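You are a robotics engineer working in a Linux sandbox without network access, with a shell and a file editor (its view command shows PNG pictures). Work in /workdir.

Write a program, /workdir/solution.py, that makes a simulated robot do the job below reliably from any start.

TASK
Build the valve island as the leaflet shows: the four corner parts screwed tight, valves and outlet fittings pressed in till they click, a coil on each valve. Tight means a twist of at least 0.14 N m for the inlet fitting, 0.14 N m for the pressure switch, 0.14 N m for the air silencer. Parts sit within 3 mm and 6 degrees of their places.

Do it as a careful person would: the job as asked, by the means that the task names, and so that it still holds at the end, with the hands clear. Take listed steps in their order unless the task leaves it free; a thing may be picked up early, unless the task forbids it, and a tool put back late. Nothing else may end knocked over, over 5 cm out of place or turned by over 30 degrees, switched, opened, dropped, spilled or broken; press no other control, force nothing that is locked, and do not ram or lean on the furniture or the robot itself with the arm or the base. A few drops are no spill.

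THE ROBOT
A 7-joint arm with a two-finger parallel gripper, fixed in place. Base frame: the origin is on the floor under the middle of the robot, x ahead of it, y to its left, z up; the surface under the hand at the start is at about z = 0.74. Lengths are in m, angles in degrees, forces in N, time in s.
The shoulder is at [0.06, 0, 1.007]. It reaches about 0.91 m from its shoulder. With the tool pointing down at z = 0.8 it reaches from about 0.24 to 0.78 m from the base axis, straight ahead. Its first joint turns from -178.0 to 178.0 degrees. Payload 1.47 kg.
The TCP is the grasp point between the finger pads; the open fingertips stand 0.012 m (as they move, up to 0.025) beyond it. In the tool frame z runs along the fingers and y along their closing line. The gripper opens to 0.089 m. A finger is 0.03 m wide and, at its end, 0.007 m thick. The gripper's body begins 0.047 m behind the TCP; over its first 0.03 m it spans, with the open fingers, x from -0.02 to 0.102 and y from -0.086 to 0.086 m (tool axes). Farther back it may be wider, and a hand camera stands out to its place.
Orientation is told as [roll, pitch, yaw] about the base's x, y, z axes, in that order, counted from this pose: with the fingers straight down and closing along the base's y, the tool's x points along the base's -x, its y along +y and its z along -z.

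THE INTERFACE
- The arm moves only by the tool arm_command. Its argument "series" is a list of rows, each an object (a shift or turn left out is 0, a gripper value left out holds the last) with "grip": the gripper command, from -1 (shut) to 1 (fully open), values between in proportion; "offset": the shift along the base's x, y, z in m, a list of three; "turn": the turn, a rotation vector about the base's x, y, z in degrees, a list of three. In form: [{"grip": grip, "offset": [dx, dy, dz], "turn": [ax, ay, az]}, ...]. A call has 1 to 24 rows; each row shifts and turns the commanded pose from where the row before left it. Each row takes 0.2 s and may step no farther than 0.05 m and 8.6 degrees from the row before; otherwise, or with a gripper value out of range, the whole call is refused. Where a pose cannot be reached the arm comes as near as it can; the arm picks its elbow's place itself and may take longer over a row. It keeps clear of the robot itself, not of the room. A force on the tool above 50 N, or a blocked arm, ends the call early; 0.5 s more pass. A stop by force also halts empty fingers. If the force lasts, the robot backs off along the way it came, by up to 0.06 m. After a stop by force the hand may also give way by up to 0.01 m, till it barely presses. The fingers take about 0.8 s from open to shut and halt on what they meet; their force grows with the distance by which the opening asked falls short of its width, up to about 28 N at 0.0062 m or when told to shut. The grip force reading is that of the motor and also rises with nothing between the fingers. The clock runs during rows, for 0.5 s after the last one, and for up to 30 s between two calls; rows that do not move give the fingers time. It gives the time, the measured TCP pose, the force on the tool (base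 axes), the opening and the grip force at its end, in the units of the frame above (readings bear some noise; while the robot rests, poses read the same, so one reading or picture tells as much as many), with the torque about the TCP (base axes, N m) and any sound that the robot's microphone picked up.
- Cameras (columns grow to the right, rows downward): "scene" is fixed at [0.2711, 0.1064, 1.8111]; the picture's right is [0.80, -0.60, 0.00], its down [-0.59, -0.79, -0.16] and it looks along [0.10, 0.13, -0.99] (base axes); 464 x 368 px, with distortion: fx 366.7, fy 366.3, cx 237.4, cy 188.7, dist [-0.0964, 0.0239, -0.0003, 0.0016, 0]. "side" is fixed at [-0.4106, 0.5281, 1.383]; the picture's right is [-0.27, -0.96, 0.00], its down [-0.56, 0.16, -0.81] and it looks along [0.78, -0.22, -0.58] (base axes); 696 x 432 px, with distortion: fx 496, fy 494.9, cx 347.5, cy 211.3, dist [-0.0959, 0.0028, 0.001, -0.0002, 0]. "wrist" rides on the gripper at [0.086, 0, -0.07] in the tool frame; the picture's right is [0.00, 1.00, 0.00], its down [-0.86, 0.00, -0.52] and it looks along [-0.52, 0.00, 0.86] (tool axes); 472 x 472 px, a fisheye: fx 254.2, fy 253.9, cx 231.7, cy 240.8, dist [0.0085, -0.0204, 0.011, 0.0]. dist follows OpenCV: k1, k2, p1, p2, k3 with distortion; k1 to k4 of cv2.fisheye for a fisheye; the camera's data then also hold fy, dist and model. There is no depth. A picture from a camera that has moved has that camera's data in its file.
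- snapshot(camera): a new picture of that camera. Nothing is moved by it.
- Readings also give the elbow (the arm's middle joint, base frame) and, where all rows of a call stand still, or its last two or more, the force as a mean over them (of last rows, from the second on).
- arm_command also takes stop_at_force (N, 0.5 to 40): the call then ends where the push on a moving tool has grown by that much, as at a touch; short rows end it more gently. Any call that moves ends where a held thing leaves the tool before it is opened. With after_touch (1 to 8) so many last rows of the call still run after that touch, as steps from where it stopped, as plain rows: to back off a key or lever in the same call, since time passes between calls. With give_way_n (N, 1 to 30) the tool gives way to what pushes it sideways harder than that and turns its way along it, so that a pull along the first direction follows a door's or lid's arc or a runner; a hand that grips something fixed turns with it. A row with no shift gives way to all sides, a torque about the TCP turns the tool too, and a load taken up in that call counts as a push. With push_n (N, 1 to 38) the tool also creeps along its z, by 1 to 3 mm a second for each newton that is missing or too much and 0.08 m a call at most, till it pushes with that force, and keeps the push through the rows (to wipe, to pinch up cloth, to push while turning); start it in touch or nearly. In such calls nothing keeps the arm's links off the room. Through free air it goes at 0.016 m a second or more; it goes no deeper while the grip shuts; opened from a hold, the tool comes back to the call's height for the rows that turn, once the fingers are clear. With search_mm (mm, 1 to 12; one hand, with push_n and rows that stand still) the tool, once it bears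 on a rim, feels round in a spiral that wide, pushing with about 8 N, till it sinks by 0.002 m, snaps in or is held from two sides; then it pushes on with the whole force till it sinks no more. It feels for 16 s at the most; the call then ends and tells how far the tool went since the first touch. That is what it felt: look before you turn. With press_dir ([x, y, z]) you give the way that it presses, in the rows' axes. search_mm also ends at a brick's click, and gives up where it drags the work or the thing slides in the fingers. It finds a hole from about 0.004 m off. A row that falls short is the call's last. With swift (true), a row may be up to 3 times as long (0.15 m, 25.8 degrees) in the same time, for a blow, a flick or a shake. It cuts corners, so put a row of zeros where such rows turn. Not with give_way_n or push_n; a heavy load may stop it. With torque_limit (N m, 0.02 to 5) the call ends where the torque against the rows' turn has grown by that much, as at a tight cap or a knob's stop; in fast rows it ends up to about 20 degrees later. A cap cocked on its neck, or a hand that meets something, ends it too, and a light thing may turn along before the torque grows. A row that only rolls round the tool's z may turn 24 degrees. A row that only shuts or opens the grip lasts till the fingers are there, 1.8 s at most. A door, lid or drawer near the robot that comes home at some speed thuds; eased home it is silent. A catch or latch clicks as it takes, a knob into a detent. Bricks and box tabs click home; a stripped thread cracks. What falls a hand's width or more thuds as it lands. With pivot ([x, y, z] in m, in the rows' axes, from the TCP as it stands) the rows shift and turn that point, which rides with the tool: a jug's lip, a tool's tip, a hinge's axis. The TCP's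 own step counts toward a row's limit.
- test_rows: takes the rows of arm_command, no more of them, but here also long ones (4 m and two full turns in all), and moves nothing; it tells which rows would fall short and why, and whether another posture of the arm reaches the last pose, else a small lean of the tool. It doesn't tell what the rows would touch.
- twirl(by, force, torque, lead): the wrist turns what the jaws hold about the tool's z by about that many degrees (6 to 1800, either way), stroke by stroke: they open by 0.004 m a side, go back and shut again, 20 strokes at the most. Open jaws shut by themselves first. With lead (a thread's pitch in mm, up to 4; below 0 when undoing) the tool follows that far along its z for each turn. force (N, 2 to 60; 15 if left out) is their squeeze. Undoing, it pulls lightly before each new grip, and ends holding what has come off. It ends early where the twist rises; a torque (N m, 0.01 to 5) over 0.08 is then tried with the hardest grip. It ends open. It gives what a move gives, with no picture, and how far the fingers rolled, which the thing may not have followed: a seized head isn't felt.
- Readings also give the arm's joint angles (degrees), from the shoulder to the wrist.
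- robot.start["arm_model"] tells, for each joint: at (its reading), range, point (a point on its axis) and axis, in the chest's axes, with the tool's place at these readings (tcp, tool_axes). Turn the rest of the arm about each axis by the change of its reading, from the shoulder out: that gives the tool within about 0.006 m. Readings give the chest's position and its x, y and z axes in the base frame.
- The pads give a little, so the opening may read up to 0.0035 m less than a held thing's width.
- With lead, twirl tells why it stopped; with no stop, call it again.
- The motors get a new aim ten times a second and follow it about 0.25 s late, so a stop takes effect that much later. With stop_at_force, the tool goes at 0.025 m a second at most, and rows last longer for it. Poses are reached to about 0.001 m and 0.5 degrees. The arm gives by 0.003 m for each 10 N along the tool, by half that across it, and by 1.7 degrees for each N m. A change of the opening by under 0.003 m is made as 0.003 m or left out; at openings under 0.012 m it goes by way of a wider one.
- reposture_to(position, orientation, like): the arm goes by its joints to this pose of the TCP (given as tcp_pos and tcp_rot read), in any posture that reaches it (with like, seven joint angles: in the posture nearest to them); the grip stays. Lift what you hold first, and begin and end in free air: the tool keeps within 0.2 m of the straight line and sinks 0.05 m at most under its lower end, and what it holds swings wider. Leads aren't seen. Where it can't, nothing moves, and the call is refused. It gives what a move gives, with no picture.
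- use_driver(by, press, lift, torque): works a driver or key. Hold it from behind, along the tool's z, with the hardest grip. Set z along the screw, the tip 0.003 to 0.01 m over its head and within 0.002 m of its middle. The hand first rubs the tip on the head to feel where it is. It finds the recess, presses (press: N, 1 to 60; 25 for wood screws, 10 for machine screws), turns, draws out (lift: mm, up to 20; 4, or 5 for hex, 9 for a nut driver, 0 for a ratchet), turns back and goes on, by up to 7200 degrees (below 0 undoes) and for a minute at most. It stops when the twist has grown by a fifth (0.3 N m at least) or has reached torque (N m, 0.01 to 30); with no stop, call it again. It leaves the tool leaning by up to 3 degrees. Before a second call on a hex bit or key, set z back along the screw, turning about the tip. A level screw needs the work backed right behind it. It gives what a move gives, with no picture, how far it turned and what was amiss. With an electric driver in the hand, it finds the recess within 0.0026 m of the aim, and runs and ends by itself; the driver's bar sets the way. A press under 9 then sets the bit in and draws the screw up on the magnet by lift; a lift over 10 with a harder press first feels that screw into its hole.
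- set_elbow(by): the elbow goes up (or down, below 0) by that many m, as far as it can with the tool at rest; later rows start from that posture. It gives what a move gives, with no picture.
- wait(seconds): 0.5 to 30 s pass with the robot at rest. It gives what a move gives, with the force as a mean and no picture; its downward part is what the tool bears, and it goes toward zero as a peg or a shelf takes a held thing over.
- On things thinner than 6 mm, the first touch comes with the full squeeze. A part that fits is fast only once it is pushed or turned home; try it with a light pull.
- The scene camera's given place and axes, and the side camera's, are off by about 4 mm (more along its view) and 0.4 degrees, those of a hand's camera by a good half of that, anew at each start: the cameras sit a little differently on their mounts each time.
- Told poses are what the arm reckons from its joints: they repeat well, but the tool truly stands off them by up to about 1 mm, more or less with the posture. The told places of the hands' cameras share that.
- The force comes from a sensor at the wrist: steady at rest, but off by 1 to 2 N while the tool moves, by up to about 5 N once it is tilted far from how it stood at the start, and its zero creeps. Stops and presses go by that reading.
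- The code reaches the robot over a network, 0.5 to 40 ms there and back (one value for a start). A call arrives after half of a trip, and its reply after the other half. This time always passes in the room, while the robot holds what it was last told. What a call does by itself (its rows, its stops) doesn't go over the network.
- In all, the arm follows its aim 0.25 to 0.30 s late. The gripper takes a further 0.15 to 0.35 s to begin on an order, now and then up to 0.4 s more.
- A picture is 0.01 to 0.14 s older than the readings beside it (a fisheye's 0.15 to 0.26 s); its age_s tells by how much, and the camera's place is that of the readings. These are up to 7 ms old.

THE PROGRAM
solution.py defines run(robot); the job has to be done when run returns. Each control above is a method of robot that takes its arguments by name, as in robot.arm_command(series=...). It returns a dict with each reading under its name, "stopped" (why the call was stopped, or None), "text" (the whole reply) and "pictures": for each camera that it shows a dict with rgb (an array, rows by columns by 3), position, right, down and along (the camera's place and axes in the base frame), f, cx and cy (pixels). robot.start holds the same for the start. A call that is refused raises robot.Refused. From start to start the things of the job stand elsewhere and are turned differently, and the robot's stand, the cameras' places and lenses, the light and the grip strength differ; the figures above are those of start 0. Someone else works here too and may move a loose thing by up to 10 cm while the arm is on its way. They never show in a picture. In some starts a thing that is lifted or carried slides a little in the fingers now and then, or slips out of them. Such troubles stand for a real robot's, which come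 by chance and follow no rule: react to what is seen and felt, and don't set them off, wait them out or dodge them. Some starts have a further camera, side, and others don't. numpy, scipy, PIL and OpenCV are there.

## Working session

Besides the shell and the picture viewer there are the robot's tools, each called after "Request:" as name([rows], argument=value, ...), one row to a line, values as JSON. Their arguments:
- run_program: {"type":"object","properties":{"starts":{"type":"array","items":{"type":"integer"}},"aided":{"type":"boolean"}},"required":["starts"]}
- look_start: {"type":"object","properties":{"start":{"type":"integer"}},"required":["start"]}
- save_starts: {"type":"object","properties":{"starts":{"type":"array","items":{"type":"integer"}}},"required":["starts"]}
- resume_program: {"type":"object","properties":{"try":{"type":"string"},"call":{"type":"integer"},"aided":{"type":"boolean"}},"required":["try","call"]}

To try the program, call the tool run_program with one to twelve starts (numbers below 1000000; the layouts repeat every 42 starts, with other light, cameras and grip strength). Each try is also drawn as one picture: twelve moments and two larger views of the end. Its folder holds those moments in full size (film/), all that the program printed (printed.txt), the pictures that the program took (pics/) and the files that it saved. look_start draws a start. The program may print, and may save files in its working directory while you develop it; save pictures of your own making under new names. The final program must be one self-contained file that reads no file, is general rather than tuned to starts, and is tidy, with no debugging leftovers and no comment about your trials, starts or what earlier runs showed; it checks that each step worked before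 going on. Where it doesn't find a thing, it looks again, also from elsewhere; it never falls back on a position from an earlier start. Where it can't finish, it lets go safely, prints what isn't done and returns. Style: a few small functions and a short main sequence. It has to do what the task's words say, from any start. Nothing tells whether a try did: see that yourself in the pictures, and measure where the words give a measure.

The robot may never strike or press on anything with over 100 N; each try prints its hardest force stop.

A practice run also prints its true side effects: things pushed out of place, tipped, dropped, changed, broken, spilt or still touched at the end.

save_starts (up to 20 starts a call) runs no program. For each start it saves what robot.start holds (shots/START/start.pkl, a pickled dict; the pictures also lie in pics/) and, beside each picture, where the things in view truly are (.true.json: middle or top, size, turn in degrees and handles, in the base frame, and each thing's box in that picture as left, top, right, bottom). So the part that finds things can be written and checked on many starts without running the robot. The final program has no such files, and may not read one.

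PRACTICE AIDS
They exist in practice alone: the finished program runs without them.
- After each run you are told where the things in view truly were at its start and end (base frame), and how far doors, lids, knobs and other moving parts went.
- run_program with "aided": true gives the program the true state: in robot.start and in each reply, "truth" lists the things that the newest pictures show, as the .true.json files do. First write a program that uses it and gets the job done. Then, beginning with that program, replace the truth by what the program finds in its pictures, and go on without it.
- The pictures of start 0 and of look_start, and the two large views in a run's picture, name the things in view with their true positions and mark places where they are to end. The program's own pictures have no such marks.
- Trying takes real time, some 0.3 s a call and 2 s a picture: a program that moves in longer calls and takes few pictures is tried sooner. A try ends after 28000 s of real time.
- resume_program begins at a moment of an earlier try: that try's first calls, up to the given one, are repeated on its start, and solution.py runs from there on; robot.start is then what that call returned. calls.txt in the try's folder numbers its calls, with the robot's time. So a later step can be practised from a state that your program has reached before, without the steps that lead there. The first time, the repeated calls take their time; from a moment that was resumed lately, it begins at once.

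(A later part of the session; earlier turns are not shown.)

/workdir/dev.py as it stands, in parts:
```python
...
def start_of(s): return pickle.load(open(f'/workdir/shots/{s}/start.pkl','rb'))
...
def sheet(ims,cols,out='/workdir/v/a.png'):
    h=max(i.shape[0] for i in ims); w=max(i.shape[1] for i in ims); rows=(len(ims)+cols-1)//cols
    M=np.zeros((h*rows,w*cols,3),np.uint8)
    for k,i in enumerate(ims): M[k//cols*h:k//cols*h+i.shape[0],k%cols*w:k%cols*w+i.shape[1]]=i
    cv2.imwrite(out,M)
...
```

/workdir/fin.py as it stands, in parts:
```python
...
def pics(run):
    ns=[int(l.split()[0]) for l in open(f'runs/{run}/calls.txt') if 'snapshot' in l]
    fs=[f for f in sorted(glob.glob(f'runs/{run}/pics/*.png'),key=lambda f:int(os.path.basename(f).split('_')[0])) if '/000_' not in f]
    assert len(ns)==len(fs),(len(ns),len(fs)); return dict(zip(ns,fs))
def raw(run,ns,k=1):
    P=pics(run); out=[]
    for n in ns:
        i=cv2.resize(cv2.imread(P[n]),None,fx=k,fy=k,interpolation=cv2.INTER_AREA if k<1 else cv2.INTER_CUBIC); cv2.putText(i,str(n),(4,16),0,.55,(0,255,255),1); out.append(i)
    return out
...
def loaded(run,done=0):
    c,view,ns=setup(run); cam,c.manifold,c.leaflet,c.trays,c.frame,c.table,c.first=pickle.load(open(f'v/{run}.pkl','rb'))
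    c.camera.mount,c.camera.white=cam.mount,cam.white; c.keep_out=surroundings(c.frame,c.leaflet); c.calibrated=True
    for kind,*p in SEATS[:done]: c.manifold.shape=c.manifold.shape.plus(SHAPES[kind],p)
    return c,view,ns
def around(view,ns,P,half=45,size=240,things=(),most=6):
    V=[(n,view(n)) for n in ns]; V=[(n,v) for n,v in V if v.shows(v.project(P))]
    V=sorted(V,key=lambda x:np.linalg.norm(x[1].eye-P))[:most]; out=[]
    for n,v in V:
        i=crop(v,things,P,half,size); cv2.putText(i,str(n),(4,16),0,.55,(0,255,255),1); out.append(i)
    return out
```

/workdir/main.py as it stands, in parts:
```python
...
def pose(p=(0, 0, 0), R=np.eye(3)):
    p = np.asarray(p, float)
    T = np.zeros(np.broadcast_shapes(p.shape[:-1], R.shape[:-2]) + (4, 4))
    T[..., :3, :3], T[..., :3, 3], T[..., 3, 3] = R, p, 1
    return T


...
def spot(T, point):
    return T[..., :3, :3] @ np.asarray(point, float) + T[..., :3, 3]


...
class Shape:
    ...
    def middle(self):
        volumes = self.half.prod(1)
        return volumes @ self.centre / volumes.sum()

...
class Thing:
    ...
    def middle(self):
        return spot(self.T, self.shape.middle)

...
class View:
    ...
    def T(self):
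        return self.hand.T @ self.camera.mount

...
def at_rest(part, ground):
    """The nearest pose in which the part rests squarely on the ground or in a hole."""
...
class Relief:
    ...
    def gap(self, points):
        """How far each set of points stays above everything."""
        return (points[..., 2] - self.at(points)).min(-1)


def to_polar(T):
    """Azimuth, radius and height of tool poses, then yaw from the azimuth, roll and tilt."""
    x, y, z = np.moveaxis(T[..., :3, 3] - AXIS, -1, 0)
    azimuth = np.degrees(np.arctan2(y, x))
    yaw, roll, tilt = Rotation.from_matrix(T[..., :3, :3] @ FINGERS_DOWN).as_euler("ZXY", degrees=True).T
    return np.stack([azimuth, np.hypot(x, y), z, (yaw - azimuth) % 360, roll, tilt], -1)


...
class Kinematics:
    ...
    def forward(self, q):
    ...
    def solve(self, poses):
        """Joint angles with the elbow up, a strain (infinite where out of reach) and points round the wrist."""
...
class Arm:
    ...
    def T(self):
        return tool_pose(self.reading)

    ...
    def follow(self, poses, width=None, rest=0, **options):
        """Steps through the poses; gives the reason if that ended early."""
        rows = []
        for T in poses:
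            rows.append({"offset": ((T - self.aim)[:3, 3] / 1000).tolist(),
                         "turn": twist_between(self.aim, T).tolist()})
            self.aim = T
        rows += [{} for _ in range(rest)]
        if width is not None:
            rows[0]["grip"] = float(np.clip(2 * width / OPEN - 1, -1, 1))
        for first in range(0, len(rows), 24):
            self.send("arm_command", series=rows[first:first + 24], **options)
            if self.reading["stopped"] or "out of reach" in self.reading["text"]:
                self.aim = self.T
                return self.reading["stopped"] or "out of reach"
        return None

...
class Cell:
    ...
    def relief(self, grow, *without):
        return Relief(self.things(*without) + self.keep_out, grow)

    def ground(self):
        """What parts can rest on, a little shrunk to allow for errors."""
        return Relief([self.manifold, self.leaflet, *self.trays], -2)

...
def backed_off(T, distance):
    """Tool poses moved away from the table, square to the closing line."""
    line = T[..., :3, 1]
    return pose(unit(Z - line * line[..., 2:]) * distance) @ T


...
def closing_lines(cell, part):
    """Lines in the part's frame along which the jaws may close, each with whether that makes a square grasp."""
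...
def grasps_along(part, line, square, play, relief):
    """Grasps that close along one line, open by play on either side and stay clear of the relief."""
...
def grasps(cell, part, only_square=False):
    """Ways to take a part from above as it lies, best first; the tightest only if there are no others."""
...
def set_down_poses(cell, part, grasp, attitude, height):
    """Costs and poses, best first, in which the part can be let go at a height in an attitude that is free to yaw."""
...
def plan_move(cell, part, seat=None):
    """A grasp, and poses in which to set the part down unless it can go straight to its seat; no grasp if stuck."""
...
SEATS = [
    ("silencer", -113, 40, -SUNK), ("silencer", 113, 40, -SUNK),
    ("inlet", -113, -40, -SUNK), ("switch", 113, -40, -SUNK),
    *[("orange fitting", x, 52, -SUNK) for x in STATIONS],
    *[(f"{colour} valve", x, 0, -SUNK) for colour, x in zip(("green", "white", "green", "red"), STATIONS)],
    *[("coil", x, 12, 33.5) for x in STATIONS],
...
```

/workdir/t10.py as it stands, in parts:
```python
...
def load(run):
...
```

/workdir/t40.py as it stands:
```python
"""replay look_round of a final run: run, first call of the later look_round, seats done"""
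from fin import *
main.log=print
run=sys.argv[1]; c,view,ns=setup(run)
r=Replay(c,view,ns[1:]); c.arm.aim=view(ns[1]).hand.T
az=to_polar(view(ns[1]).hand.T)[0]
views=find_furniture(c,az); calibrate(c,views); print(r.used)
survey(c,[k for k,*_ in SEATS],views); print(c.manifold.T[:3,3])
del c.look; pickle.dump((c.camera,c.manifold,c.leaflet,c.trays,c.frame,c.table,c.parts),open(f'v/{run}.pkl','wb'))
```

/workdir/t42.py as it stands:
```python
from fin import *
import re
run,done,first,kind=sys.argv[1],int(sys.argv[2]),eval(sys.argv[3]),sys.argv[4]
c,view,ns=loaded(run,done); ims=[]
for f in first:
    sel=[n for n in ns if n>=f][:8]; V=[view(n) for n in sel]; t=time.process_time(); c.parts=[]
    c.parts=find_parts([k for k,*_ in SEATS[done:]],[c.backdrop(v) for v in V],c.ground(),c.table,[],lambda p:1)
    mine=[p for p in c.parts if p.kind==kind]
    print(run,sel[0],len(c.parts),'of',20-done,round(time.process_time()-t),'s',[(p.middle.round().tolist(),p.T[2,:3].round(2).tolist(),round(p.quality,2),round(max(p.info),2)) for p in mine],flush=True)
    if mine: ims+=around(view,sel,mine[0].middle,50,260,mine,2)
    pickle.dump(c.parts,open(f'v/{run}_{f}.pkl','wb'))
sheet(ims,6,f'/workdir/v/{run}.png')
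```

Request:
run_program(starts=[8429,8436,8437,8438,8439,8440,8441,8442,8443,8444,8445,8446])

```text
start 8429: the program ran to its end; ended at 1436 s after 628 calls; force stops 0; side effects: none; picture: runs/043_start8429/film.png
truly, at the start (base frame, m): valve manifold middle [0.455, 0.341, 0.753], turned -39.0 degrees; solenoid coil middle [0.328, 0.531, 0.767], turned -101.0 degrees; solenoid coil middle [0.234, 0.627, 0.767], turned -56.0 degrees; solenoid coil middle [0.266, 0.589, 0.767], turned -144.0 degrees; solenoid coil middle [0.224, 0.478, 0.767], turned 33.0 degrees; air valve middle [0.245, 0.693, 0.781], turned -44.0 degrees; outlet fitting middle [0.564, 0.153, 0.761], turned -45.0 degrees; outlet fitting middle [0.606, 0.196, 0.761], turned -45.0 degrees; air valve middle [0.332, 0.61, 0.781], turned -44.0 degrees; outlet fitting middle [0.606, 0.111, 0.761], turned -45.0 degrees; outlet fitting middle [0.648, 0.153, 0.761], turned -45.0 degrees; air valve middle [0.288, 0.651, 0.781], turned -44.0 degrees; outlet fitting middle [0.631, -0.003, 0.747], turned 97.0 degrees; outlet fitting middle [0.691, 0.111, 0.761], turned -45.0 degrees; air valve middle [0.457, 0.535, 0.751], turned -136.0 degrees; outlet fitting middle [0.691, 0.026, 0.761], turned -45.0 degrees
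truly, at the end (base frame, m): valve manifold middle [0.455, 0.341, 0.753], turned -39.0 degrees; solenoid coil middle [0.446, 0.364, 0.812], turned 113.0 degrees; solenoid coil middle [0.479, 0.338, 0.812], turned 12.0 degrees; solenoid coil middle [0.413, 0.39, 0.812], turned 57.0 degrees; solenoid coil middle [0.511, 0.311, 0.812], turned 154.0 degrees; air valve middle [0.471, 0.328, 0.792], turned -39.0 degrees; outlet fitting middle [0.373, 0.34, 0.773], turned -12.0 degrees; outlet fitting middle [0.439, 0.421, 0.773], turned 166.0 degrees; air valve middle [0.439, 0.354, 0.793], turned -39.0 degrees; outlet fitting middle [0.406, 0.314, 0.773], turned 7.0 degrees; outlet fitting middle [0.471, 0.395, 0.773], turned 175.0 degrees; air valve middle [0.406, 0.381, 0.793], turned -39.0 degrees; outlet fitting middle [0.471, 0.261, 0.773], turned 22.0 degrees; outlet fitting middle [0.537, 0.342, 0.773], turned 27.0 degrees; air valve middle [0.504, 0.302, 0.793], turned -39.0 degrees; outlet fitting middle [0.439, 0.287, 0.773], turned 130.0 degrees
The valve island is built.

start 8436: the program ran to its end; ended at 1915 s after 843 calls; force stops 0; side effects: none; picture: runs/043_start8436/film.png
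truly, at the start (base frame, m): valve manifold middle [0.334, 0.422, 0.753], turned 66.0 degrees; solenoid coil middle [0.001, 0.586, 0.767], turned -176.0 degrees; solenoid coil middle [0.194, 0.581, 0.767], turned 113.0 degrees; solenoid coil middle [0.153, 0.467, 0.751], turned 79.0 degrees; solenoid coil middle [0.087, 0.515, 0.767], turned 32.0 degrees; air valve middle [0.103, 0.756, 0.781], turned -43.0 degrees; outlet fitting middle [0.422, 0.224, 0.761], turned -45.0 degrees; outlet fitting middle [0.465, 0.266, 0.761], turned -45.0 degrees; air valve middle [0.191, 0.675, 0.781], turned -43.0 degrees; outlet fitting middle [0.437, 0.116, 0.747], turned -33.0 degrees; outlet fitting middle [0.507, 0.224, 0.761], turned -45.0 degrees; air valve middle [0.147, 0.715, 0.781], turned -43.0 degrees; outlet fitting middle [0.507, 0.139, 0.761], turned -45.0 degrees; outlet fitting middle [0.549, 0.182, 0.761], turned -45.0 degrees; air valve middle [0.235, 0.634, 0.781], turned -43.0 degrees; outlet fitting middle [0.549, 0.097, 0.761], turned -45.0 degrees
truly, at the end (base frame, m): valve manifold middle [0.334, 0.421, 0.753], turned 66.0 degrees; solenoid coil middle [0.348, 0.484, 0.812], turned 41.0 degrees; solenoid coil middle [0.297, 0.368, 0.812], turned 159.0 degrees; solenoid coil middle [0.331, 0.446, 0.812], turned 76.0 degrees; solenoid coil middle [0.314, 0.407, 0.812], turned -105.0 degrees; air valve middle [0.343, 0.44, 0.793], turned 66.0 degrees; outlet fitting middle [0.373, 0.381, 0.773], turned -29.0 degrees; outlet fitting middle [0.261, 0.385, 0.773], turned -145.0 degrees; air valve middle [0.326, 0.402, 0.793], turned 66.0 degrees; outlet fitting middle [0.407, 0.458, 0.773], turned 169.0 degrees; outlet fitting middle [0.295, 0.461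, 0.773], turned 164.0 degrees; air valve middle [0.308, 0.364, 0.792], turned 66.0 degrees; outlet fitting middle [0.356, 0.343, 0.773], turned -22.0 degrees; outlet fitting middle [0.278, 0.423, 0.773], turned -150.0 degrees; air valve middle [0.359, 0.479, 0.793], turned 66.0 degrees; outlet fitting middle [0.39, 0.419, 0.773], turned 17.0 degrees
Looking round again: the part slipped out of the jaws.
Looking round again: the fingers met something beside the part.
Looking round again: the coil is not where it was.
Looking round again: the part slipped out of the jaws.
The valve island is built.

start 8437: the program ran to its end; ended at 1501 s after 681 calls; force stops 0; side effects: none; picture: runs/043_start8437/film.png
truly, at the start (base frame, m): valve manifold middle [0.401, 0.412, 0.753], turned 180.0 degrees; solenoid coil middle [0.266, 0.558, 0.767], turned 163.0 degrees; solenoid coil middle [0.267, 0.497, 0.751], turned -140.0 degrees; solenoid coil middle [0.141, 0.552, 0.767], turned 92.0 degrees; solenoid coil middle [0.234, 0.596, 0.767], turned 150.0 degrees; air valve middle [0.174, 0.757, 0.781], turned -46.0 degrees; outlet fitting middle [0.499, 0.208, 0.761], turned -44.0 degrees; outlet fitting middle [0.54, 0.251, 0.761], turned -44.0 degrees; air valve middle [0.258, 0.671, 0.781], turned -46.0 degrees; outlet fitting middle [0.542, 0.166, 0.761], turned -44.0 degrees; outlet fitting middle [0.52, 0.096, 0.747], turned 22.0 degrees; air valve middle [0.216, 0.714, 0.781], turned -46.0 degrees; outlet fitting middle [0.585, 0.125, 0.761], turned -44.0 degrees; outlet fitting middle [0.588, 0.029, 0.747], turned -4.0 degrees; air valve middle [0.3, 0.628, 0.781], turned -46.0 degrees; outlet fitting middle [0.629, 0.083, 0.761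], turned -44.0 degrees
truly, at the end (base frame, m): valve manifold middle [0.401, 0.412, 0.753], turned -180.0 degrees; solenoid coil middle [0.379, 0.4, 0.812], turned 120.0 degrees; solenoid coil middle [0.337, 0.4, 0.812], turned 15.0 degrees; solenoid coil middle [0.464, 0.4, 0.812], turned -62.0 degrees; solenoid coil middle [0.422, 0.4, 0.812], turned -159.0 degrees; air valve middle [0.464, 0.412, 0.793], turned -180.0 degrees; outlet fitting middle [0.38, 0.464, 0.773], turned -5.0 degrees; outlet fitting middle [0.422, 0.36, 0.773], turned 172.0 degrees; air valve middle [0.422, 0.412, 0.793], turned -180.0 degrees; outlet fitting middle [0.422, 0.464, 0.773], turned -25.0 degrees; outlet fitting middle [0.38, 0.36, 0.773], turned 135.0 degrees; air valve middle [0.38, 0.412, 0.793], turned -180.0 degrees; outlet fitting middle [0.464, 0.464, 0.773], turned -11.0 degrees; outlet fitting middle [0.338, 0.36, 0.773], turned -117.0 degrees; air valve middle [0.338, 0.412, 0.793], turned -180.0 degrees; outlet fitting middle [0.338, 0.464, 0.773], turned 7.0 degrees
The valve island is built.

start 8438: the program ran to its end; ended at 1758 s after 775 calls; force stops 0; side effects: none; picture: runs/043_start8438/film.png
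truly, at the start (base frame, m): valve manifold middle [0.464, 0.062, 0.753], turned -3.0 degrees; solenoid coil middle [0.318, 0.346, 0.767], turned -55.0 degrees; solenoid coil middle [0.317, 0.39, 0.767], turned -123.0 degrees; solenoid coil middle [0.404, 0.23, 0.767], turned 77.0 degrees; solenoid coil middle [0.313, 0.291, 0.767], turned 56.0 degrees; air valve middle [0.47, 0.393, 0.781], turned -87.0 degrees; outlet fitting middle [0.357, -0.19, 0.761], turned -90.0 degrees; outlet fitting middle [0.417, -0.19, 0.761], turned -90.0 degrees; air valve middle [0.476, 0.273, 0.781], turned -87.0 degrees; outlet fitting middle [0.293, -0.198, 0.747], turned 72.0 degrees; outlet fitting middle [0.474, -0.136, 0.747], turned -47.0 degrees; air valve middle [0.473, 0.333, 0.781], turned -87.0 degrees; outlet fitting middle [0.357, -0.31, 0.761], turned -90.0 degrees; outlet fitting middle [0.417, -0.31, 0.761], turned -90.0 degrees; air valve middle [0.479, 0.213, 0.781], turned -87.0 degrees; outlet fitting middle [0.296, -0.341, 0.747], turned -179.0 degrees
truly, at the end (base frame, m): valve manifold middle [0.463, 0.061, 0.753], turned -3.0 degrees; solenoid coil middle [0.443, 0.075, 0.812], turned -175.0 degrees; solenoid coil middle [0.527, 0.071, 0.812], turned -85.0 degrees; solenoid coil middle [0.401, 0.077, 0.812], turned -11.0 degrees; solenoid coil middle [0.485, 0.073, 0.812], turned -151.0 degrees; air valve middle [0.484, 0.061, 0.793], turned -3.0 degrees; outlet fitting middle [0.44, 0.01, 0.773], turned -26.0 degrees; outlet fitting middle [0.487, 0.112, 0.773], turned 151.0 degrees; air valve middle [0.442, 0.063, 0.793], turned -3.0 degrees; outlet fitting middle [0.524, 0.007, 0.773], turned -135.0 degrees; outlet fitting middle [0.529,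 0.11, 0.773], turned 125.0 degrees; air valve middle [0.4, 0.065, 0.793], turned -3.0 degrees; outlet fitting middle [0.398, 0.012, 0.773], turned -30.0 degrees; outlet fitting middle [0.445, 0.114, 0.773], turned -175.0 degrees; air valve middle [0.526, 0.059, 0.793], turned -3.0 degrees; outlet fitting middle [0.482, 0.009, 0.773], turned 122.0 degrees
Looking round again: the part slipped out of the jaws.
Looking round again: the part slipped out of the jaws.
The valve island is built.

start 8439: the program ran to its end; ended at 1422 s after 619 calls; force stops 0; side effects: none; picture: runs/043_start8439/film.png
truly, at the start (base frame, m): valve manifold middle [0.477, 0.109, 0.753], turned 15.0 degrees; solenoid coil middle [0.417, 0.425, 0.767], turned -67.0 degrees; solenoid coil middle [0.407, 0.361, 0.767], turned -95.0 degrees; solenoid coil middle [0.369, 0.42, 0.767], turned -63.0 degrees; solenoid coil middle [0.387, 0.469, 0.767], turned 62.0 degrees; air valve middle [0.528, 0.471, 0.781], turned -89.0 degrees; outlet fitting middle [0.401, -0.147, 0.761], turned -89.0 degrees; outlet fitting middle [0.461, -0.145, 0.761], turned -89.0 degrees; air valve middle [0.531, 0.351, 0.781], turned -89.0 degrees; outlet fitting middle [0.335, -0.173, 0.747], turned 124.0 degrees; outlet fitting middle [0.462, -0.205, 0.761], turned -89.0 degrees; air valve middle [0.53, 0.411, 0.781], turned -89.0 degrees; outlet fitting middle [0.404, -0.267, 0.761], turned -89.0 degrees; outlet fitting middle [0.341, -0.277, 0.747], turned -71.0 degrees; air valve middle [0.532, 0.291, 0.781], turned -89.0 degrees; outlet fitting middle [0.405, -0.327, 0.761], turned -89.0 degrees
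truly, at the end (base frame, m): valve manifold middle [0.477, 0.109, 0.753], turned 15.0 degrees; solenoid coil middle [0.493, 0.126, 0.812], turned 118.0 degrees; solenoid coil middle [0.412, 0.104, 0.812], turned -164.0 degrees; solenoid coil middle [0.534, 0.137, 0.812], turned 115.0 degrees; solenoid coil middle [0.453, 0.115, 0.812], turned -24.0 degrees; air valve middle [0.497, 0.114, 0.793], turned 15.0 degrees; outlet fitting middle [0.47, 0.053, 0.773], turned 0.0 degrees; outlet fitting middle [0.402, 0.143, 0.773], turned -123.0 degrees; air valve middle [0.456, 0.104, 0.793], turned 15.0 degrees; outlet fitting middle [0.551, 0.075, 0.773], turned 27.0 degrees; outlet fitting middle [0.443, 0.154, 0.773], turned -123.0 degrees; air valve middle [0.416, 0.093, 0.792], turned 15.0 degrees; outlet fitting middle [0.429, 0.042, 0.773], turned 21.0 degrees; outlet fitting middle [0.524, 0.175, 0.773], turned 172.0 degrees; air valve middle [0.537, 0.125, 0.792], turned 15.0 degrees; outlet fitting middle [0.51, 0.064, 0.773], turned 57.0 degrees
Looking round again: the part slipped out of the jaws.
The valve island is built.

start 8440: the program ran to its end; ended at 677 s after 253 calls; force stops 0; side effects: none; picture: runs/043_start8440/film.png
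truly, at the start (base frame, m): valve manifold middle [0.433, 0.403, 0.753], turned -135.0 degrees; solenoid coil middle [0.089, 0.571, 0.767], turned -114.0 degrees; solenoid coil middle [0.132, 0.599, 0.767], turned -136.0 degrees; solenoid coil middle [0.262, 0.42, 0.751], turned 62.0 degrees; solenoid coil middle [0.195, 0.483, 0.767], turned 12.0 degrees; air valve middle [0.207, 0.716, 0.781], turned -45.0 degrees; outlet fitting middle [0.515, 0.17, 0.761], turned -45.0 degrees; outlet fitting middle [0.557, 0.212, 0.761], turned -45.0 degrees; air valve middle [0.373, 0.539, 0.756], turned -47.0 degrees; outlet fitting middle [0.557, 0.127, 0.761], turned -45.0 degrees; outlet fitting middle [0.599, 0.169, 0.761], turned -45.0 degrees; air valve middle [0.249, 0.673, 0.781], turned -45.0 degrees; outlet fitting middle [0.599, 0.084, 0.761], turned -45.0 degrees; outlet fitting middle [0.642, 0.127, 0.761], turned -45.0 degrees; air valve middle [0.434, 0.58, 0.751], turned 38.0 degrees; outlet fitting middle [0.641, 0.042, 0.761], turned -45.0 degrees
truly, at the end (base frame, m): valve manifold middle [0.433, 0.403, 0.753], turned -135.0 degrees; solenoid coil middle [0.089, 0.571, 0.767], turned -114.0 degrees; solenoid coil middle [0.132, 0.599, 0.767], turned -136.0 degrees; solenoid coil middle [0.262, 0.42, 0.751], turned 62.0 degrees; solenoid coil middle [0.195, 0.483, 0.767], turned 12.0 degrees; air valve middle [0.207, 0.716, 0.781], turned -45.0 degrees; outlet fitting middle [0.515, 0.17, 0.761], turned -45.0 degrees; outlet fitting middle [0.557, 0.212, 0.761], turned -45.0 degrees; air valve middle [0.373, 0.539, 0.756], turned -47.0 degrees; outlet fitting middle [0.557, 0.127, 0.761], turned -45.0 degrees; outlet fitting middle [0.599,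 0.169, 0.761], turned -45.0 degrees; air valve middle [0.249, 0.673, 0.781], turned -45.0 degrees; outlet fitting middle [0.599, 0.084, 0.761], turned -45.0 degrees; outlet fitting middle [0.642, 0.127, 0.761], turned -45.0 degrees; air valve middle [0.434, 0.58, 0.751], turned 38.0 degrees; outlet fitting middle [0.641, 0.042, 0.761], turned -45.0 degrees
Looking round again: no silencer lies where the fingers can take it.
Looking round again: no silencer lies where the fingers can take it.
Looking round again: no silencer lies where the fingers can take it.
Looking round again: no silencer was found.
Looking round again: no silencer lies where the fingers can take it.
Looking round again: no silencer lies where the fingers can take it.
Looking round again: no silencer lies where the fingers can take it.
Looking round again: no silencer lies where the fingers can take it.
Not done: silencer, inlet, switch, orange fitting, orange fitting, orange fitting, orange fitting, green valve, white valve, green valve, red valve, coil, coil, coil, coil, blue fitting, blue fitting, blue fitting, blue fitting

start 8441: the program ran to its end; ended at 1543 s after 671 calls; force stops 0; side effects: none; picture: runs/043_start8441/film.png
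truly, at the start (base frame, m): valve manifold middle [0.425, 0.044, 0.753], turned 13.0 degrees; solenoid coil middle [0.447, 0.302, 0.767], turned 10.0 degrees; solenoid coil middle [0.437, 0.215, 0.767], turned -53.0 degrees; solenoid coil middle [0.274, 0.257, 0.751], turned 101.0 degrees; solenoid coil middle [0.433, 0.344, 0.767], turned -41.0 degrees; air valve middle [0.501, 0.405, 0.781], turned -88.0 degrees; outlet fitting middle [0.357, -0.19, 0.761], turned -90.0 degrees; outlet fitting middle [0.417, -0.19, 0.761], turned -90.0 degrees; air valve middle [0.504, 0.285, 0.781], turned -88.0 degrees; outlet fitting middle [0.295, -0.356, 0.747], turned 63.0 degrees; outlet fitting middle [0.417, -0.25, 0.761], turned -90.0 degrees; air valve middle [0.502, 0.345, 0.781], turned -88.0 degrees; outlet fitting middle [0.293, -0.261, 0.747], turned 60.0 degrees; outlet fitting middle [0.417, -0.31, 0.761], turned -90.0 degrees; air valve middle [0.506, 0.225, 0.781], turned -88.0 degrees; outlet fitting middle [0.357, -0.37, 0.761], turned -90.0 degrees
truly, at the end (base frame, m): valve manifold middle [0.425, 0.044, 0.753], turned 13.0 degrees; solenoid coil middle [0.36, 0.042, 0.812], turned 89.0 degrees; solenoid coil middle [0.442, 0.061, 0.812], turned -68.0 degrees; solenoid coil middle [0.483, 0.07, 0.812], turned 148.0 degrees; solenoid coil middle [0.401, 0.051, 0.812], turned 22.0 degrees; air valve middle [0.445, 0.049, 0.793], turned 13.0 degrees; outlet fitting middle [0.416, -0.012, 0.773], turned 152.0 degrees; outlet fitting middle [0.351, 0.08, 0.773], turned 20.0 degrees; air valve middle [0.404, 0.039, 0.793], turned 13.0 degrees; outlet fitting middle [0.498, 0.007, 0.773], turned -179.0 degrees; outlet fitting middle [0.392, 0.09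, 0.773], turned 6.0 degrees; air valve middle [0.363, 0.03, 0.793], turned 13.0 degrees; outlet fitting middle [0.457, -0.002, 0.773], turned 150.0 degrees; outlet fitting middle [0.433, 0.099, 0.773], turned -32.0 degrees; air valve middle [0.486, 0.058, 0.793], turned 13.0 degrees; outlet fitting middle [0.375, -0.021, 0.773], turned 150.0 degrees
The valve island is built.

start 8442: the program ran to its end; ended at 1599 s after 694 calls; force stops 0; side effects: none; picture: runs/043_start8442/film.png
truly, at the start (base frame, m): valve manifold middle [0.379, 0.348, 0.753], turned -148.0 degrees; solenoid coil middle [0.071, 0.52, 0.767], turned 82.0 degrees; solenoid coil middle [0.225, 0.526, 0.767], turned -1.0 degrees; solenoid coil middle [0.128, 0.465, 0.767], turned 120.0 degrees; solenoid coil middle [0.183, 0.433, 0.767], turned -171.0 degrees; air valve middle [0.171, 0.68, 0.781], turned -45.0 degrees; outlet fitting middle [0.493, 0.153, 0.761], turned -45.0 degrees; outlet fitting middle [0.554, 0.0, 0.747], turned 67.0 degrees; air valve middle [0.337, 0.501, 0.774], turned -34.0 degrees; outlet fitting middle [0.535, 0.111, 0.761], turned -45.0 degrees; outlet fitting middle [0.532, 0.27, 0.747], turned 45.0 degrees; air valve middle [0.214, 0.638, 0.781], turned -45.0 degrees; outlet fitting middle [0.578, 0.068, 0.761], turned -45.0 degrees; outlet fitting middle [0.468, 0.087, 0.747], turned 115.0 degrees; air valve middle [0.299, 0.553, 0.781], turned -45.0 degrees; outlet fitting middle [0.62, 0.026, 0.761], turned -45.0 degrees
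truly, at the end (base frame, m): valve manifold middle [0.379, 0.348, 0.753], turned -148.0 degrees; solenoid coil middle [0.331, 0.304, 0.812], turned 154.0 degrees; solenoid coil middle [0.439, 0.372, 0.812], turned -163.0 degrees; solenoid coil middle [0.367, 0.327, 0.812], turned -151.0 degrees; solenoid coil middle [0.403, 0.349, 0.812], turned 29.0 degrees; air valve middle [0.361, 0.337, 0.793], turned -148.0 degrees; outlet fitting middle [0.369, 0.403, 0.773], turned -24.0 degrees; outlet fitting middle [0.46, 0.337, 0.773], turned -177.0 degrees; air valve middle [0.397, 0.359, 0.792], turned -148.0 degrees; outlet fitting middle [0.333, 0.381, 0.773], turned 5.0 degrees; outlet fitting middle [0.424, 0.315, 0.773], turned 155.0 degrees; air valve middle [0.432, 0.382, 0.792], turned -148.0 degrees; outlet fitting middle [0.404, 0.425, 0.773], turned -13.0 degrees; outlet fitting middle [0.388, 0.293, 0.773], turned 33.0 degrees; air valve middle [0.325, 0.315, 0.793], turned -148.0 degrees; outlet fitting middle [0.298, 0.359, 0.773], turned 21.0 degrees
The valve island is built.

start 8443: the program ran to its end; ended at 1740 s after 765 calls; force stops 0; side effects: none; picture: runs/043_start8443/film.png
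truly, at the start (base frame, m): valve manifold middle [0.436, 0.002, 0.753], turned 29.0 degrees; solenoid coil middle [0.432, 0.362, 0.767], turned 62.0 degrees; solenoid coil middle [0.431, 0.269, 0.767], turned 132.0 degrees; solenoid coil middle [0.355, 0.253, 0.767], turned -21.0 degrees; solenoid coil middle [0.325, 0.412, 0.767], turned 6.0 degrees; air valve middle [0.507, 0.41, 0.781], turned -88.0 degrees; outlet fitting middle [0.355, -0.206, 0.761], turned -89.0 degrees; outlet fitting middle [0.415, -0.205, 0.761], turned -89.0 degrees; air valve middle [0.512, 0.29, 0.781], turned -88.0 degrees; outlet fitting middle [0.355, -0.266, 0.761], turned -89.0 degrees; outlet fitting middle [0.415, -0.265, 0.761], turned -89.0 degrees; air valve middle [0.384, 0.154, 0.774], turned -15.0 degrees; outlet fitting middle [0.291, -0.333, 0.747], turned 175.0 degrees; outlet fitting middle [0.416, -0.325, 0.761], turned -89.0 degrees; air valve middle [0.421, 0.132, 0.751], turned 57.0 degrees; outlet fitting middle [0.298, -0.386, 0.747], turned -82.0 degrees
truly, at the end (base frame, m): valve manifold middle [0.436, 0.002, 0.753], turned 29.0 degrees; solenoid coil middle [0.448, 0.022, 0.812], turned -106.0 degrees; solenoid coil middle [0.411, 0.002, 0.812], turned 101.0 degrees; solenoid coil middle [0.375, -0.019, 0.812], turned -48.0 degrees; solenoid coil middle [0.485, 0.043, 0.812], turned -173.0 degrees; air valve middle [0.381, -0.029, 0.792], turned 29.0 degrees; outlet fitting middle [0.442, -0.054, 0.773], turned 51.0 degrees; outlet fitting middle [0.466, 0.077, 0.773], turned -168.0 degrees; air valve middle [0.417, -0.009, 0.792], turned 29.0 degrees; outlet fitting middle [0.406, -0.074, 0.773], turned 43.0 degrees; outlet fitting middle [0.355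, 0.017, 0.773], turned -67.0 degrees; air valve middle [0.454, 0.011, 0.793], turned 29.0 degrees; outlet fitting middle [0.516, -0.014, 0.773], turned 83.0 degrees; outlet fitting middle [0.392, 0.037, 0.773], turned -91.0 degrees; air valve middle [0.491, 0.032, 0.793], turned 29.0 degrees; outlet fitting middle [0.479, -0.034, 0.773], turned -63.0 degrees
Looking round again: the part slipped out of the jaws.
Looking round again: the part slipped out of the jaws.
The valve island is built.

start 8444: the program ran to its end; ended at 1638 s after 738 calls; force stops 0; side effects: none; picture: runs/043_start8444/film.png
truly, at the start (base frame, m): valve manifold middle [0.444, 0.02, 0.753], turned -81.0 degrees; solenoid coil middle [0.489, 0.392, 0.767], turned 166.0 degrees; solenoid coil middle [0.393, 0.223, 0.767], turned -53.0 degrees; solenoid coil middle [0.458, 0.226, 0.767], turned 74.0 degrees; solenoid coil middle [0.352, 0.321, 0.767], turned -152.0 degrees; air valve middle [0.577, 0.16, 0.751], turned 175.0 degrees; outlet fitting middle [0.357, -0.19, 0.761], turned -90.0 degrees; outlet fitting middle [0.417, -0.19, 0.761], turned -90.0 degrees; air valve middle [0.515, 0.295, 0.781], turned -89.0 degrees; outlet fitting middle [0.297, -0.274, 0.747], turned -179.0 degrees; outlet fitting middle [0.417, -0.25, 0.761], turned -90.0 degrees; air valve middle [0.514, 0.355, 0.781], turned -89.0 degrees; outlet fitting middle [0.357, -0.31, 0.761], turned -90.0 degrees; outlet fitting middle [0.29, -0.377, 0.747], turned -159.0 degrees; air valve middle [0.516, 0.235, 0.781], turned -89.0 degrees; outlet fitting middle [0.357, -0.37, 0.761], turned -90.0 degrees
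truly, at the end (base frame, m): valve manifold middle [0.444, 0.02, 0.753], turned -81.0 degrees; solenoid coil middle [0.466, -0.04, 0.812], turned -24.0 degrees; solenoid coil middle [0.453, 0.043, 0.812], turned 115.0 degrees; solenoid coil middle [0.459, 0.001, 0.812], turned 113.0 degrees; solenoid coil middle [0.446, 0.085, 0.812], turned 19.0 degrees; air valve middle [0.447, 0.0, 0.793], turned -81.0 degrees; outlet fitting middle [0.383, 0.075, 0.773], turned -124.0 degrees; outlet fitting middle [0.486, 0.091, 0.773], turned 153.0 degrees; air valve middle [0.441, 0.041, 0.793], turned -81.0 degrees; outlet fitting middle [0.402, -0.05, 0.773], turned 94.0 degrees; outlet fitting middle [0.492, 0.049, 0.773], turned 143.0 degrees; air valve middle [0.435, 0.083, 0.793], turned -81.0 degrees; outlet fitting middle [0.396, -0.008, 0.773], turned -68.0 degrees; outlet fitting middle [0.505, -0.034, 0.773], turned 3.0 degrees; air valve middle [0.454, -0.042, 0.792], turned -81.0 degrees; outlet fitting middle [0.389, 0.033, 0.773], turned -85.0 degrees
Looking round again: the part slipped out of the jaws.
The valve island is built.

start 8445: the program ran to its end; ended at 1436 s after 615 calls; force stops 0; side effects: none; picture: runs/043_start8445/film.png
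truly, at the start (base frame, m): valve manifold middle [0.43, 0.057, 0.753], turned -15.0 degrees; solenoid coil middle [0.278, 0.389, 0.751], turned 98.0 degrees; solenoid coil middle [0.362, 0.215, 0.751], turned -45.0 degrees; solenoid coil middle [0.429, 0.326, 0.767], turned -139.0 degrees; solenoid coil middle [0.369, 0.42, 0.767], turned -164.0 degrees; air valve middle [0.502, 0.46, 0.781], turned -90.0 degrees; outlet fitting middle [0.357, -0.14, 0.761], turned -90.0 degrees; outlet fitting middle [0.417, -0.14, 0.761], turned -90.0 degrees; air valve middle [0.502, 0.34, 0.781], turned -90.0 degrees; outlet fitting middle [0.357, -0.2, 0.761], turned -90.0 degrees; outlet fitting middle [0.293, -0.199, 0.747], turned -42.0 degrees; air valve middle [0.502, 0.4, 0.781], turned -90.0 degrees; outlet fitting middle [0.357, -0.26, 0.761], turned -90.0 degrees; outlet fitting middle [0.417, -0.26, 0.761], turned -90.0 degrees; air valve middle [0.485, 0.225, 0.774], turned 88.0 degrees; outlet fitting middle [0.357, -0.32, 0.761], turned -90.0 degrees
truly, at the end (base frame, m): valve manifold middle [0.43, 0.056, 0.753], turned -15.0 degrees; solenoid coil middle [0.495, 0.052, 0.812], turned -120.0 degrees; solenoid coil middle [0.454, 0.063, 0.812], turned 165.0 degrees; solenoid coil middle [0.372, 0.085, 0.812], turned -141.0 degrees; solenoid coil middle [0.413, 0.074, 0.812], turned 154.0 degrees; air valve middle [0.45, 0.051, 0.793], turned -15.0 degrees; outlet fitting middle [0.437, 0.001, 0.773], turned 97.0 degrees; outlet fitting middle [0.383, 0.123, 0.773], turned -70.0 degrees; air valve middle [0.41, 0.062, 0.793], turned -15.0 degrees; outlet fitting middle [0.356, 0.022, 0.773], turned 57.0 degrees; outlet fitting middle [0.504, 0.09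, 0.773], turned 176.0 degrees; air valve middle [0.369, 0.073, 0.792], turned -15.0 degrees; outlet fitting middle [0.396, 0.012, 0.773], turned 59.0 degrees; outlet fitting middle [0.423, 0.112, 0.773], turned -76.0 degrees; air valve middle [0.491, 0.041, 0.792], turned -15.0 degrees; outlet fitting middle [0.478, -0.01, 0.773], turned 108.0 degrees
The valve island is built.

start 8446: the program ran to its end; ended at 1515 s after 681 calls; force stops 0; side effects: none; picture: runs/043_start8446/film.png
truly, at the start (base frame, m): valve manifold middle [0.307, 0.343, 0.753], turned -145.0 degrees; solenoid coil middle [0.064, 0.599, 0.767], turned -14.0 degrees; solenoid coil middle [0.12, 0.462, 0.767], turned 58.0 degrees; solenoid coil middle [0.182, 0.473, 0.767], turned -109.0 degrees; solenoid coil middle [0.15, 0.518, 0.767], turned 72.0 degrees; air valve middle [0.096, 0.685, 0.781], turned -47.0 degrees; outlet fitting middle [0.422, 0.153, 0.761], turned -45.0 degrees; outlet fitting middle [0.465, 0.196, 0.761], turned -45.0 degrees; air valve middle [0.178, 0.598, 0.781], turned -47.0 degrees; outlet fitting middle [0.465, 0.111, 0.761], turned -45.0 degrees; outlet fitting middle [0.363, 0.117, 0.747], turned -140.0 degrees; air valve middle [0.148, 0.37, 0.774], turned -79.0 degrees; outlet fitting middle [0.465, 0.276, 0.747], turned 52.0 degrees; outlet fitting middle [0.549, 0.111, 0.761], turned -45.0 degrees; air valve middle [0.219, 0.554, 0.781], turned -47.0 degrees; outlet fitting middle [0.488, -0.009, 0.747], turned -119.0 degrees
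truly, at the end (base frame, m): valve manifold middle [0.307, 0.342, 0.753], turned -145.0 degrees; solenoid coil middle [0.262, 0.296, 0.812], turned -55.0 degrees; solenoid coil middle [0.331, 0.344, 0.812], turned -139.0 degrees; solenoid coil middle [0.296, 0.32, 0.812], turned -40.0 degrees; solenoid coil middle [0.365, 0.369, 0.812], turned -130.0 degrees; air valve middle [0.289, 0.33, 0.793], turned -145.0 degrees; outlet fitting middle [0.328, 0.421, 0.773], turned -74.0 degrees; outlet fitting middle [0.319, 0.287, 0.773], turned 101.0 degrees; air valve middle [0.324, 0.354, 0.793], turned -145.0 degrees; outlet fitting middle [0.294, 0.397, 0.773], turned -63.0 degrees; outlet fitting middle [0.285, 0.263, 0.773], turned -126.0 degrees; air valve middle [0.358, 0.378, 0.792], turned -145.0 degrees; outlet fitting middle [0.259, 0.372, 0.773], turned 132.0 degrees; outlet fitting middle [0.388, 0.336, 0.773], turned -174.0 degrees; air valve middle [0.255, 0.305, 0.792], turned -145.0 degrees; outlet fitting middle [0.225, 0.348, 0.773], turned 149.0 degrees
The valve island is built.
```

Request:
save_starts(starts=[8440])

```text
shots/8440: start.pkl, pics/000_scene.true.json, pics/000_wrist.true.json, pics/000_side.true.json
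```

```bash
cd /workdir && export OMP_NUM_THREADS=1 OPENBLAS_NUM_THREADS=1 MALLOC_MMAP_THRESHOLD_=1000000000 MALLOC_TRIM_THRESHOLD_=2000000000; python t40.py 043_start8440 2>&1 | tail -2 | cut -c1-600; cat > t50.py <<'EOF'
from fin import *
run='043_start8440'
c,view,ns=loaded(run,1); c.parts=list(c.first)
new=main.reachable
def old(cell, poses, relief):
    _, strain, wrist = cell.arm.kinematics.solve(np.vstack([poses, backed_off(poses, 50)]))
    return np.where(relief.gap(wrist) > 0, strain, np.inf).reshape(2, -1).max(0)
ims=[]
for p in [p for p in c.parts if p.kind=='silencer']:
    print(p.middle.round(),p.T[:3,2].round(2),'polar',to_polar(pose(p.middle))[:2].round(),'leaf',spot(np.linalg.inv(c.keep_out[2].T),p.middle).round(),'frame',spot(np.linalg.inv(c.frame),p.middle).round())
    for fn in (old,new):
        main.reachable=fn; g=grasps(c,p); m=plan_move(c,p,pose(SEATS[1][1:])); print('  ',len(g),m[0] and m[0].cost)
    lines=closing_lines(c,p)
    for play,grow in ((6,3),(3,1),(2,0)):
        rel=c.relief(grow,p); print('  ',play,grow,[len(grasps_along(p,l,s,play,rel)) for l,s in lines])
    ims+=around(view,ns[:22],p.middle,110,330,[p,c.leaflet,*c.trays],3)
sheet(ims,3,'/workdir/v/a.png')
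EOF
python t50.py
```

```text
survey 20 of 20 red valve [426, 576, 751] 0.00 q0.80 e0.55; white valve [377, 534, 754] 0.17 q0.66 e0.66; switch [809, 287, 752] -0.00 q0.83 e0.81; silencer [749, 356, 752] 0.00 q0.80 e0.49
[431.96726434 403.38634939 767.        ]
[754. 155. 774.] [-0.  0.  1.] polar [ 13. 712.] leaf [ 412. -150.   34.] frame [695.  72. 774.]
   5316 0.4155699160479696
   5316 0.4155699160479696
   6 3 [527, 545, 553, 545, 527, 544, 526, 523, 516, 512, 530, 552]
   3 1 [527, 545, 553, 545, 527, 544, 529, 526, 517, 515, 531, 557]
   2 0 [527, 545, 553, 545, 527, 544, 532, 528, 518, 519, 533, 559]
[749. 356. 752.] [ 0.72 -0.69  0.  ] polar [ 27. 775.] leaf [271.  -8.  12.] frame [544. 205. 752.]
   648 0.66014917877062
   648 0.66014917877062
   6 3 [289, 171, 281, 104, 83, 0, 15, 2, 3, 54, 88, 100, 33, 6, 9, 0]
   3 1 [328, 197, 310, 112, 89, 0, 17, 2, 8, 55, 89, 103, 34, 7, 11, 0]
   2 0 [342, 212, 324, 114, 92, 0, 17, 6, 13, 58, 91, 105, 35, 8, 11, 0]
```

View /workdir/v/a.png

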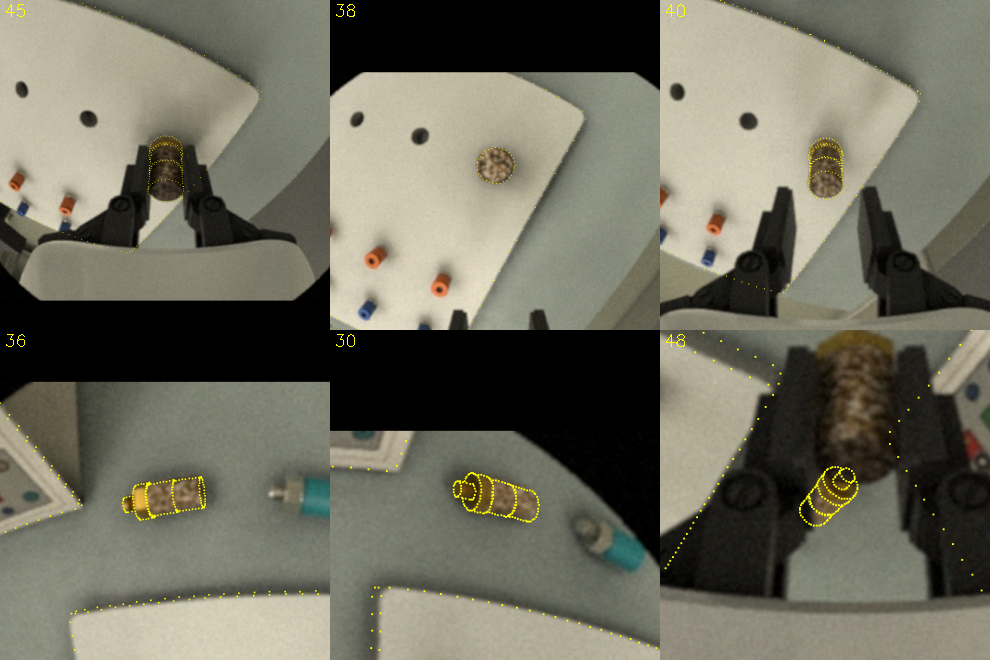

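```bash
cd /workdir && export OMP_NUM_THREADS=1 OPENBLAS_NUM_THREADS=1 MALLOC_MMAP_THRESHOLD_=1000000000 MALLOC_TRIM_THRESHOLD_=2000000000; sed -n '50,130p' runs/043_start8440/calls.txt | sed 's/arm_command/a/; s/snapshot/S/; s/ s / /' | tr '\n' ';'; cat > t51.py <<'EOF'
from fin import *
run='043_start8440'
c,view,ns=loaded(run,1)
sheet(raw(run,[n for n in ns if 54<n<100][:15],0.6),5,'/workdir/v/a.png')
EOF
python t51.py
```

```text
50 104.8 a;51 104.8 S;52 106.4 a;53 110.2 a;54 181.1 twirl;55 182.2 a;56 183.2 a;57 186.1 a;58 186.1 S;59 209.8 a;60 209.8 S;61 211.5 a;62 211.5 S;63 219.0 a;64 222.2 a;65 222.2 S;66 226.1 a;67 226.2 S;68 228.0 a;69 228.1 S;70 230.1 a;71 230.2 S;72 232.0 a;73 232.1 S;74 238.6 a;75 238.7 S;76 240.6 a;77 240.7 S;78 242.8 a;79 242.8 S;80 244.8 a;81 244.8 S;82 246.7 a;83 246.8 S;84 248.7 a;85 248.8 S;86 250.8 a;87 250.9 S;88 253.2 a;89 253.2 S;90 284.4 a;91 287.6 a;92 287.7 S;93 291.5 a;94 291.6 S;95 293.4 a;96 293.5 S;97 295.5 a;98 295.6 S;99 297.4 a;100 297.5 S;101 303.8 a;102 303.8 S;103 305.9 a;104 306.0 S;105 308.1 a;106 308.2 S;107 310.1 a;108 310.1 S;109 312.0 a;110 312.1 S;111 314.0 a;112 314.0 S;113 316.1 a;114 316.2 S;115 318.3 a;116 318.3 S;117 349.5 a;118 352.6 a;119 352.6 S;120 356.6 a;121 356.6 S;122 358.5 a;123 358.5 S;124 360.6 a;125 360.6 S;126 362.4 a;127 362.5 S;128 368.9 a;129 368.9 S;130 371.1 a;
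```

View /workdir/v/a.png

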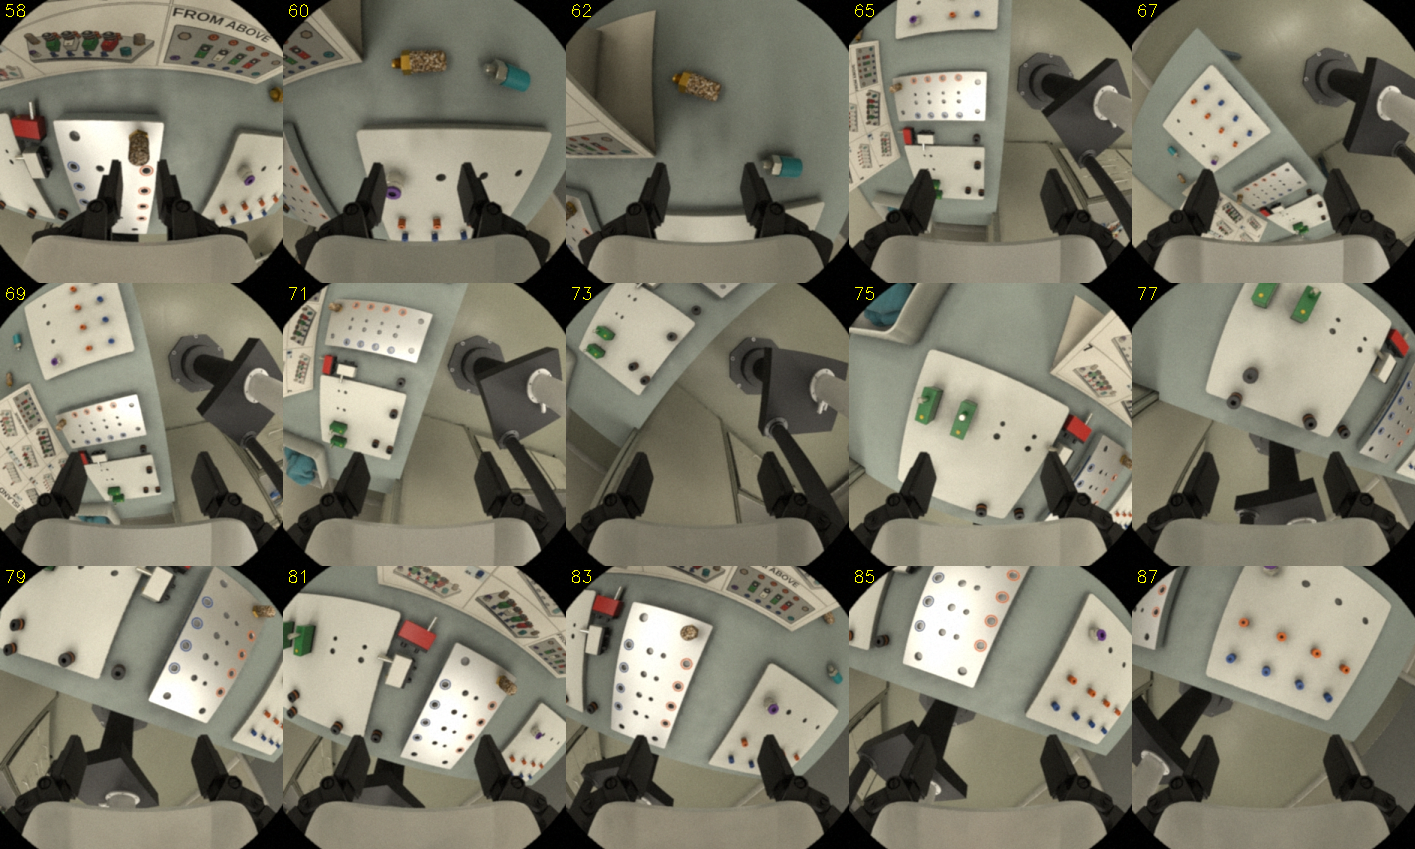

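```bash
cd /workdir && export OMP_NUM_THREADS=1 OPENBLAS_NUM_THREADS=1 MALLOC_MMAP_THRESHOLD_=1000000000 MALLOC_TRIM_THRESHOLD_=2000000000; python t42.py 043_start8440 1 "[75]" silencer; cat > t50.py <<'EOF'
from fin import *
run='043_start8440'
c,view,ns=loaded(run,1); c.parts=pickle.load(open(f'v/{run}_75.pkl','rb'))
new=main.reachable
def old(cell, poses, relief):
    _, strain, wrist = cell.arm.kinematics.solve(np.vstack([poses, backed_off(poses, 50)]))
    return np.where(relief.gap(wrist) > 0, strain, np.inf).reshape(2, -1).max(0)
for p in [p for p in c.parts if p.kind=='silencer']:
    print(p.middle.round(),p.T[:3,2].round(2),'polar',to_polar(pose(p.middle))[:2].round(),'leaf',spot(np.linalg.inv(c.keep_out[2].T),p.middle).round(),'frame',spot(np.linalg.inv(c.frame),p.middle).round())
    for fn in (old,new):
        main.reachable=fn; g=grasps(c,p); m=plan_move(c,p,pose(SEATS[1][1:])); print('  ',len(g),m[0] and m[0].cost)
    for x in g[:6]:
        rest=at_rest(p,c.ground())[:3,:3]; up=rest[2]
        print('   g',round(x.cost,2),x.square,round(x.width),to_polar(p.T@x.T).round(),'lean',np.degrees(np.arccos(-up@x.T[:3,2])).round(), len(set_down_poses(c,p,x,rest,0)))
    lines=closing_lines(c,p); rel=c.relief(1,p)
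    G=[g for l,s in lines for g in grasps_along(p,l,s,3,rel)]; T=p.T@np.array([g.T for g in G])
    q,strain,wrist=c.arm.kinematics.solve(T); F=c.arm.kinematics.forward(q)[0]; err=np.linalg.norm((F-T)[:,:3,3],axis=1)
    print(len(G),'ik',(err<1).sum(),'fine',np.isfinite(strain).sum(),'wrist',(c.relief(3).gap(wrist)>0).sum())
    for k in np.argsort(-q[:,3]*(err<1))[:8]: print(G[k].square,round(G[k].width),to_polar(T[k]).round(),q[k].round(),strain[k].round(2),c.relief(3).gap(wrist)[k].round())
print(start_of(8440)['arm_model']['range'])
EOF
python t50.py
```

```text
043_start8440 75 19 of 19 33 s [([803.0, 423.0, 752.0], [-1.0, 0.01, 0.0], np.float64(0.81), 0.45)]
[803. 423. 752.] [ 0.44 -0.9   0.  ] polar [ 30. 855.] leaf [265.  78.  12.] frame [532. 290. 752.]
   0 None
   0 None
456 ik 0 fine 0 wrist 456
True 21 [ 28. 854. 771. 268.   0.  35.] [  19.   84.    0.   17.   30.   82. -101.] inf 92.0
True 21 [ 28. 854. 771. 268.   0.  35.] [  19.   84.    0.   17.   30.   82. -101.] inf 92.0
True 21 [ 28. 854. 771. 268.   0.  35.] [  19.   84.    0.   17.   30.   82. -101.] inf 92.0
True 21 [ 28. 854. 771. 268.   0.  35.] [  19.   84.    0.   17.   30.   82. -102.] inf 92.0
True 21 [ 29. 855. 770. 267.   0.  40.] [  19.   85.    0.   17.   34.   82. -102.] inf 85.0
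True 21 [ 29. 855. 770. 267.   0.  40.] [  19.   85.    0.   17.   34.   82. -102.] inf 85.0
True 21 [ 29. 854. 770. 268.   0.  40.] [  18.   85.    0.   17.   34.   82. -103.] inf 86.0
True 21 [ 29. 854. 770. 268.   0.  40.] [  18.   85.    0.   17.   34.   82. -103.] inf 86.0
[[-175.0, 175.0], [-116.0, 118.0], [-175.0, 175.0], [-3.0, 181.0], [-175.0, 175.0], [-95.0, 178.0], [-175.0, 175.0]]
```

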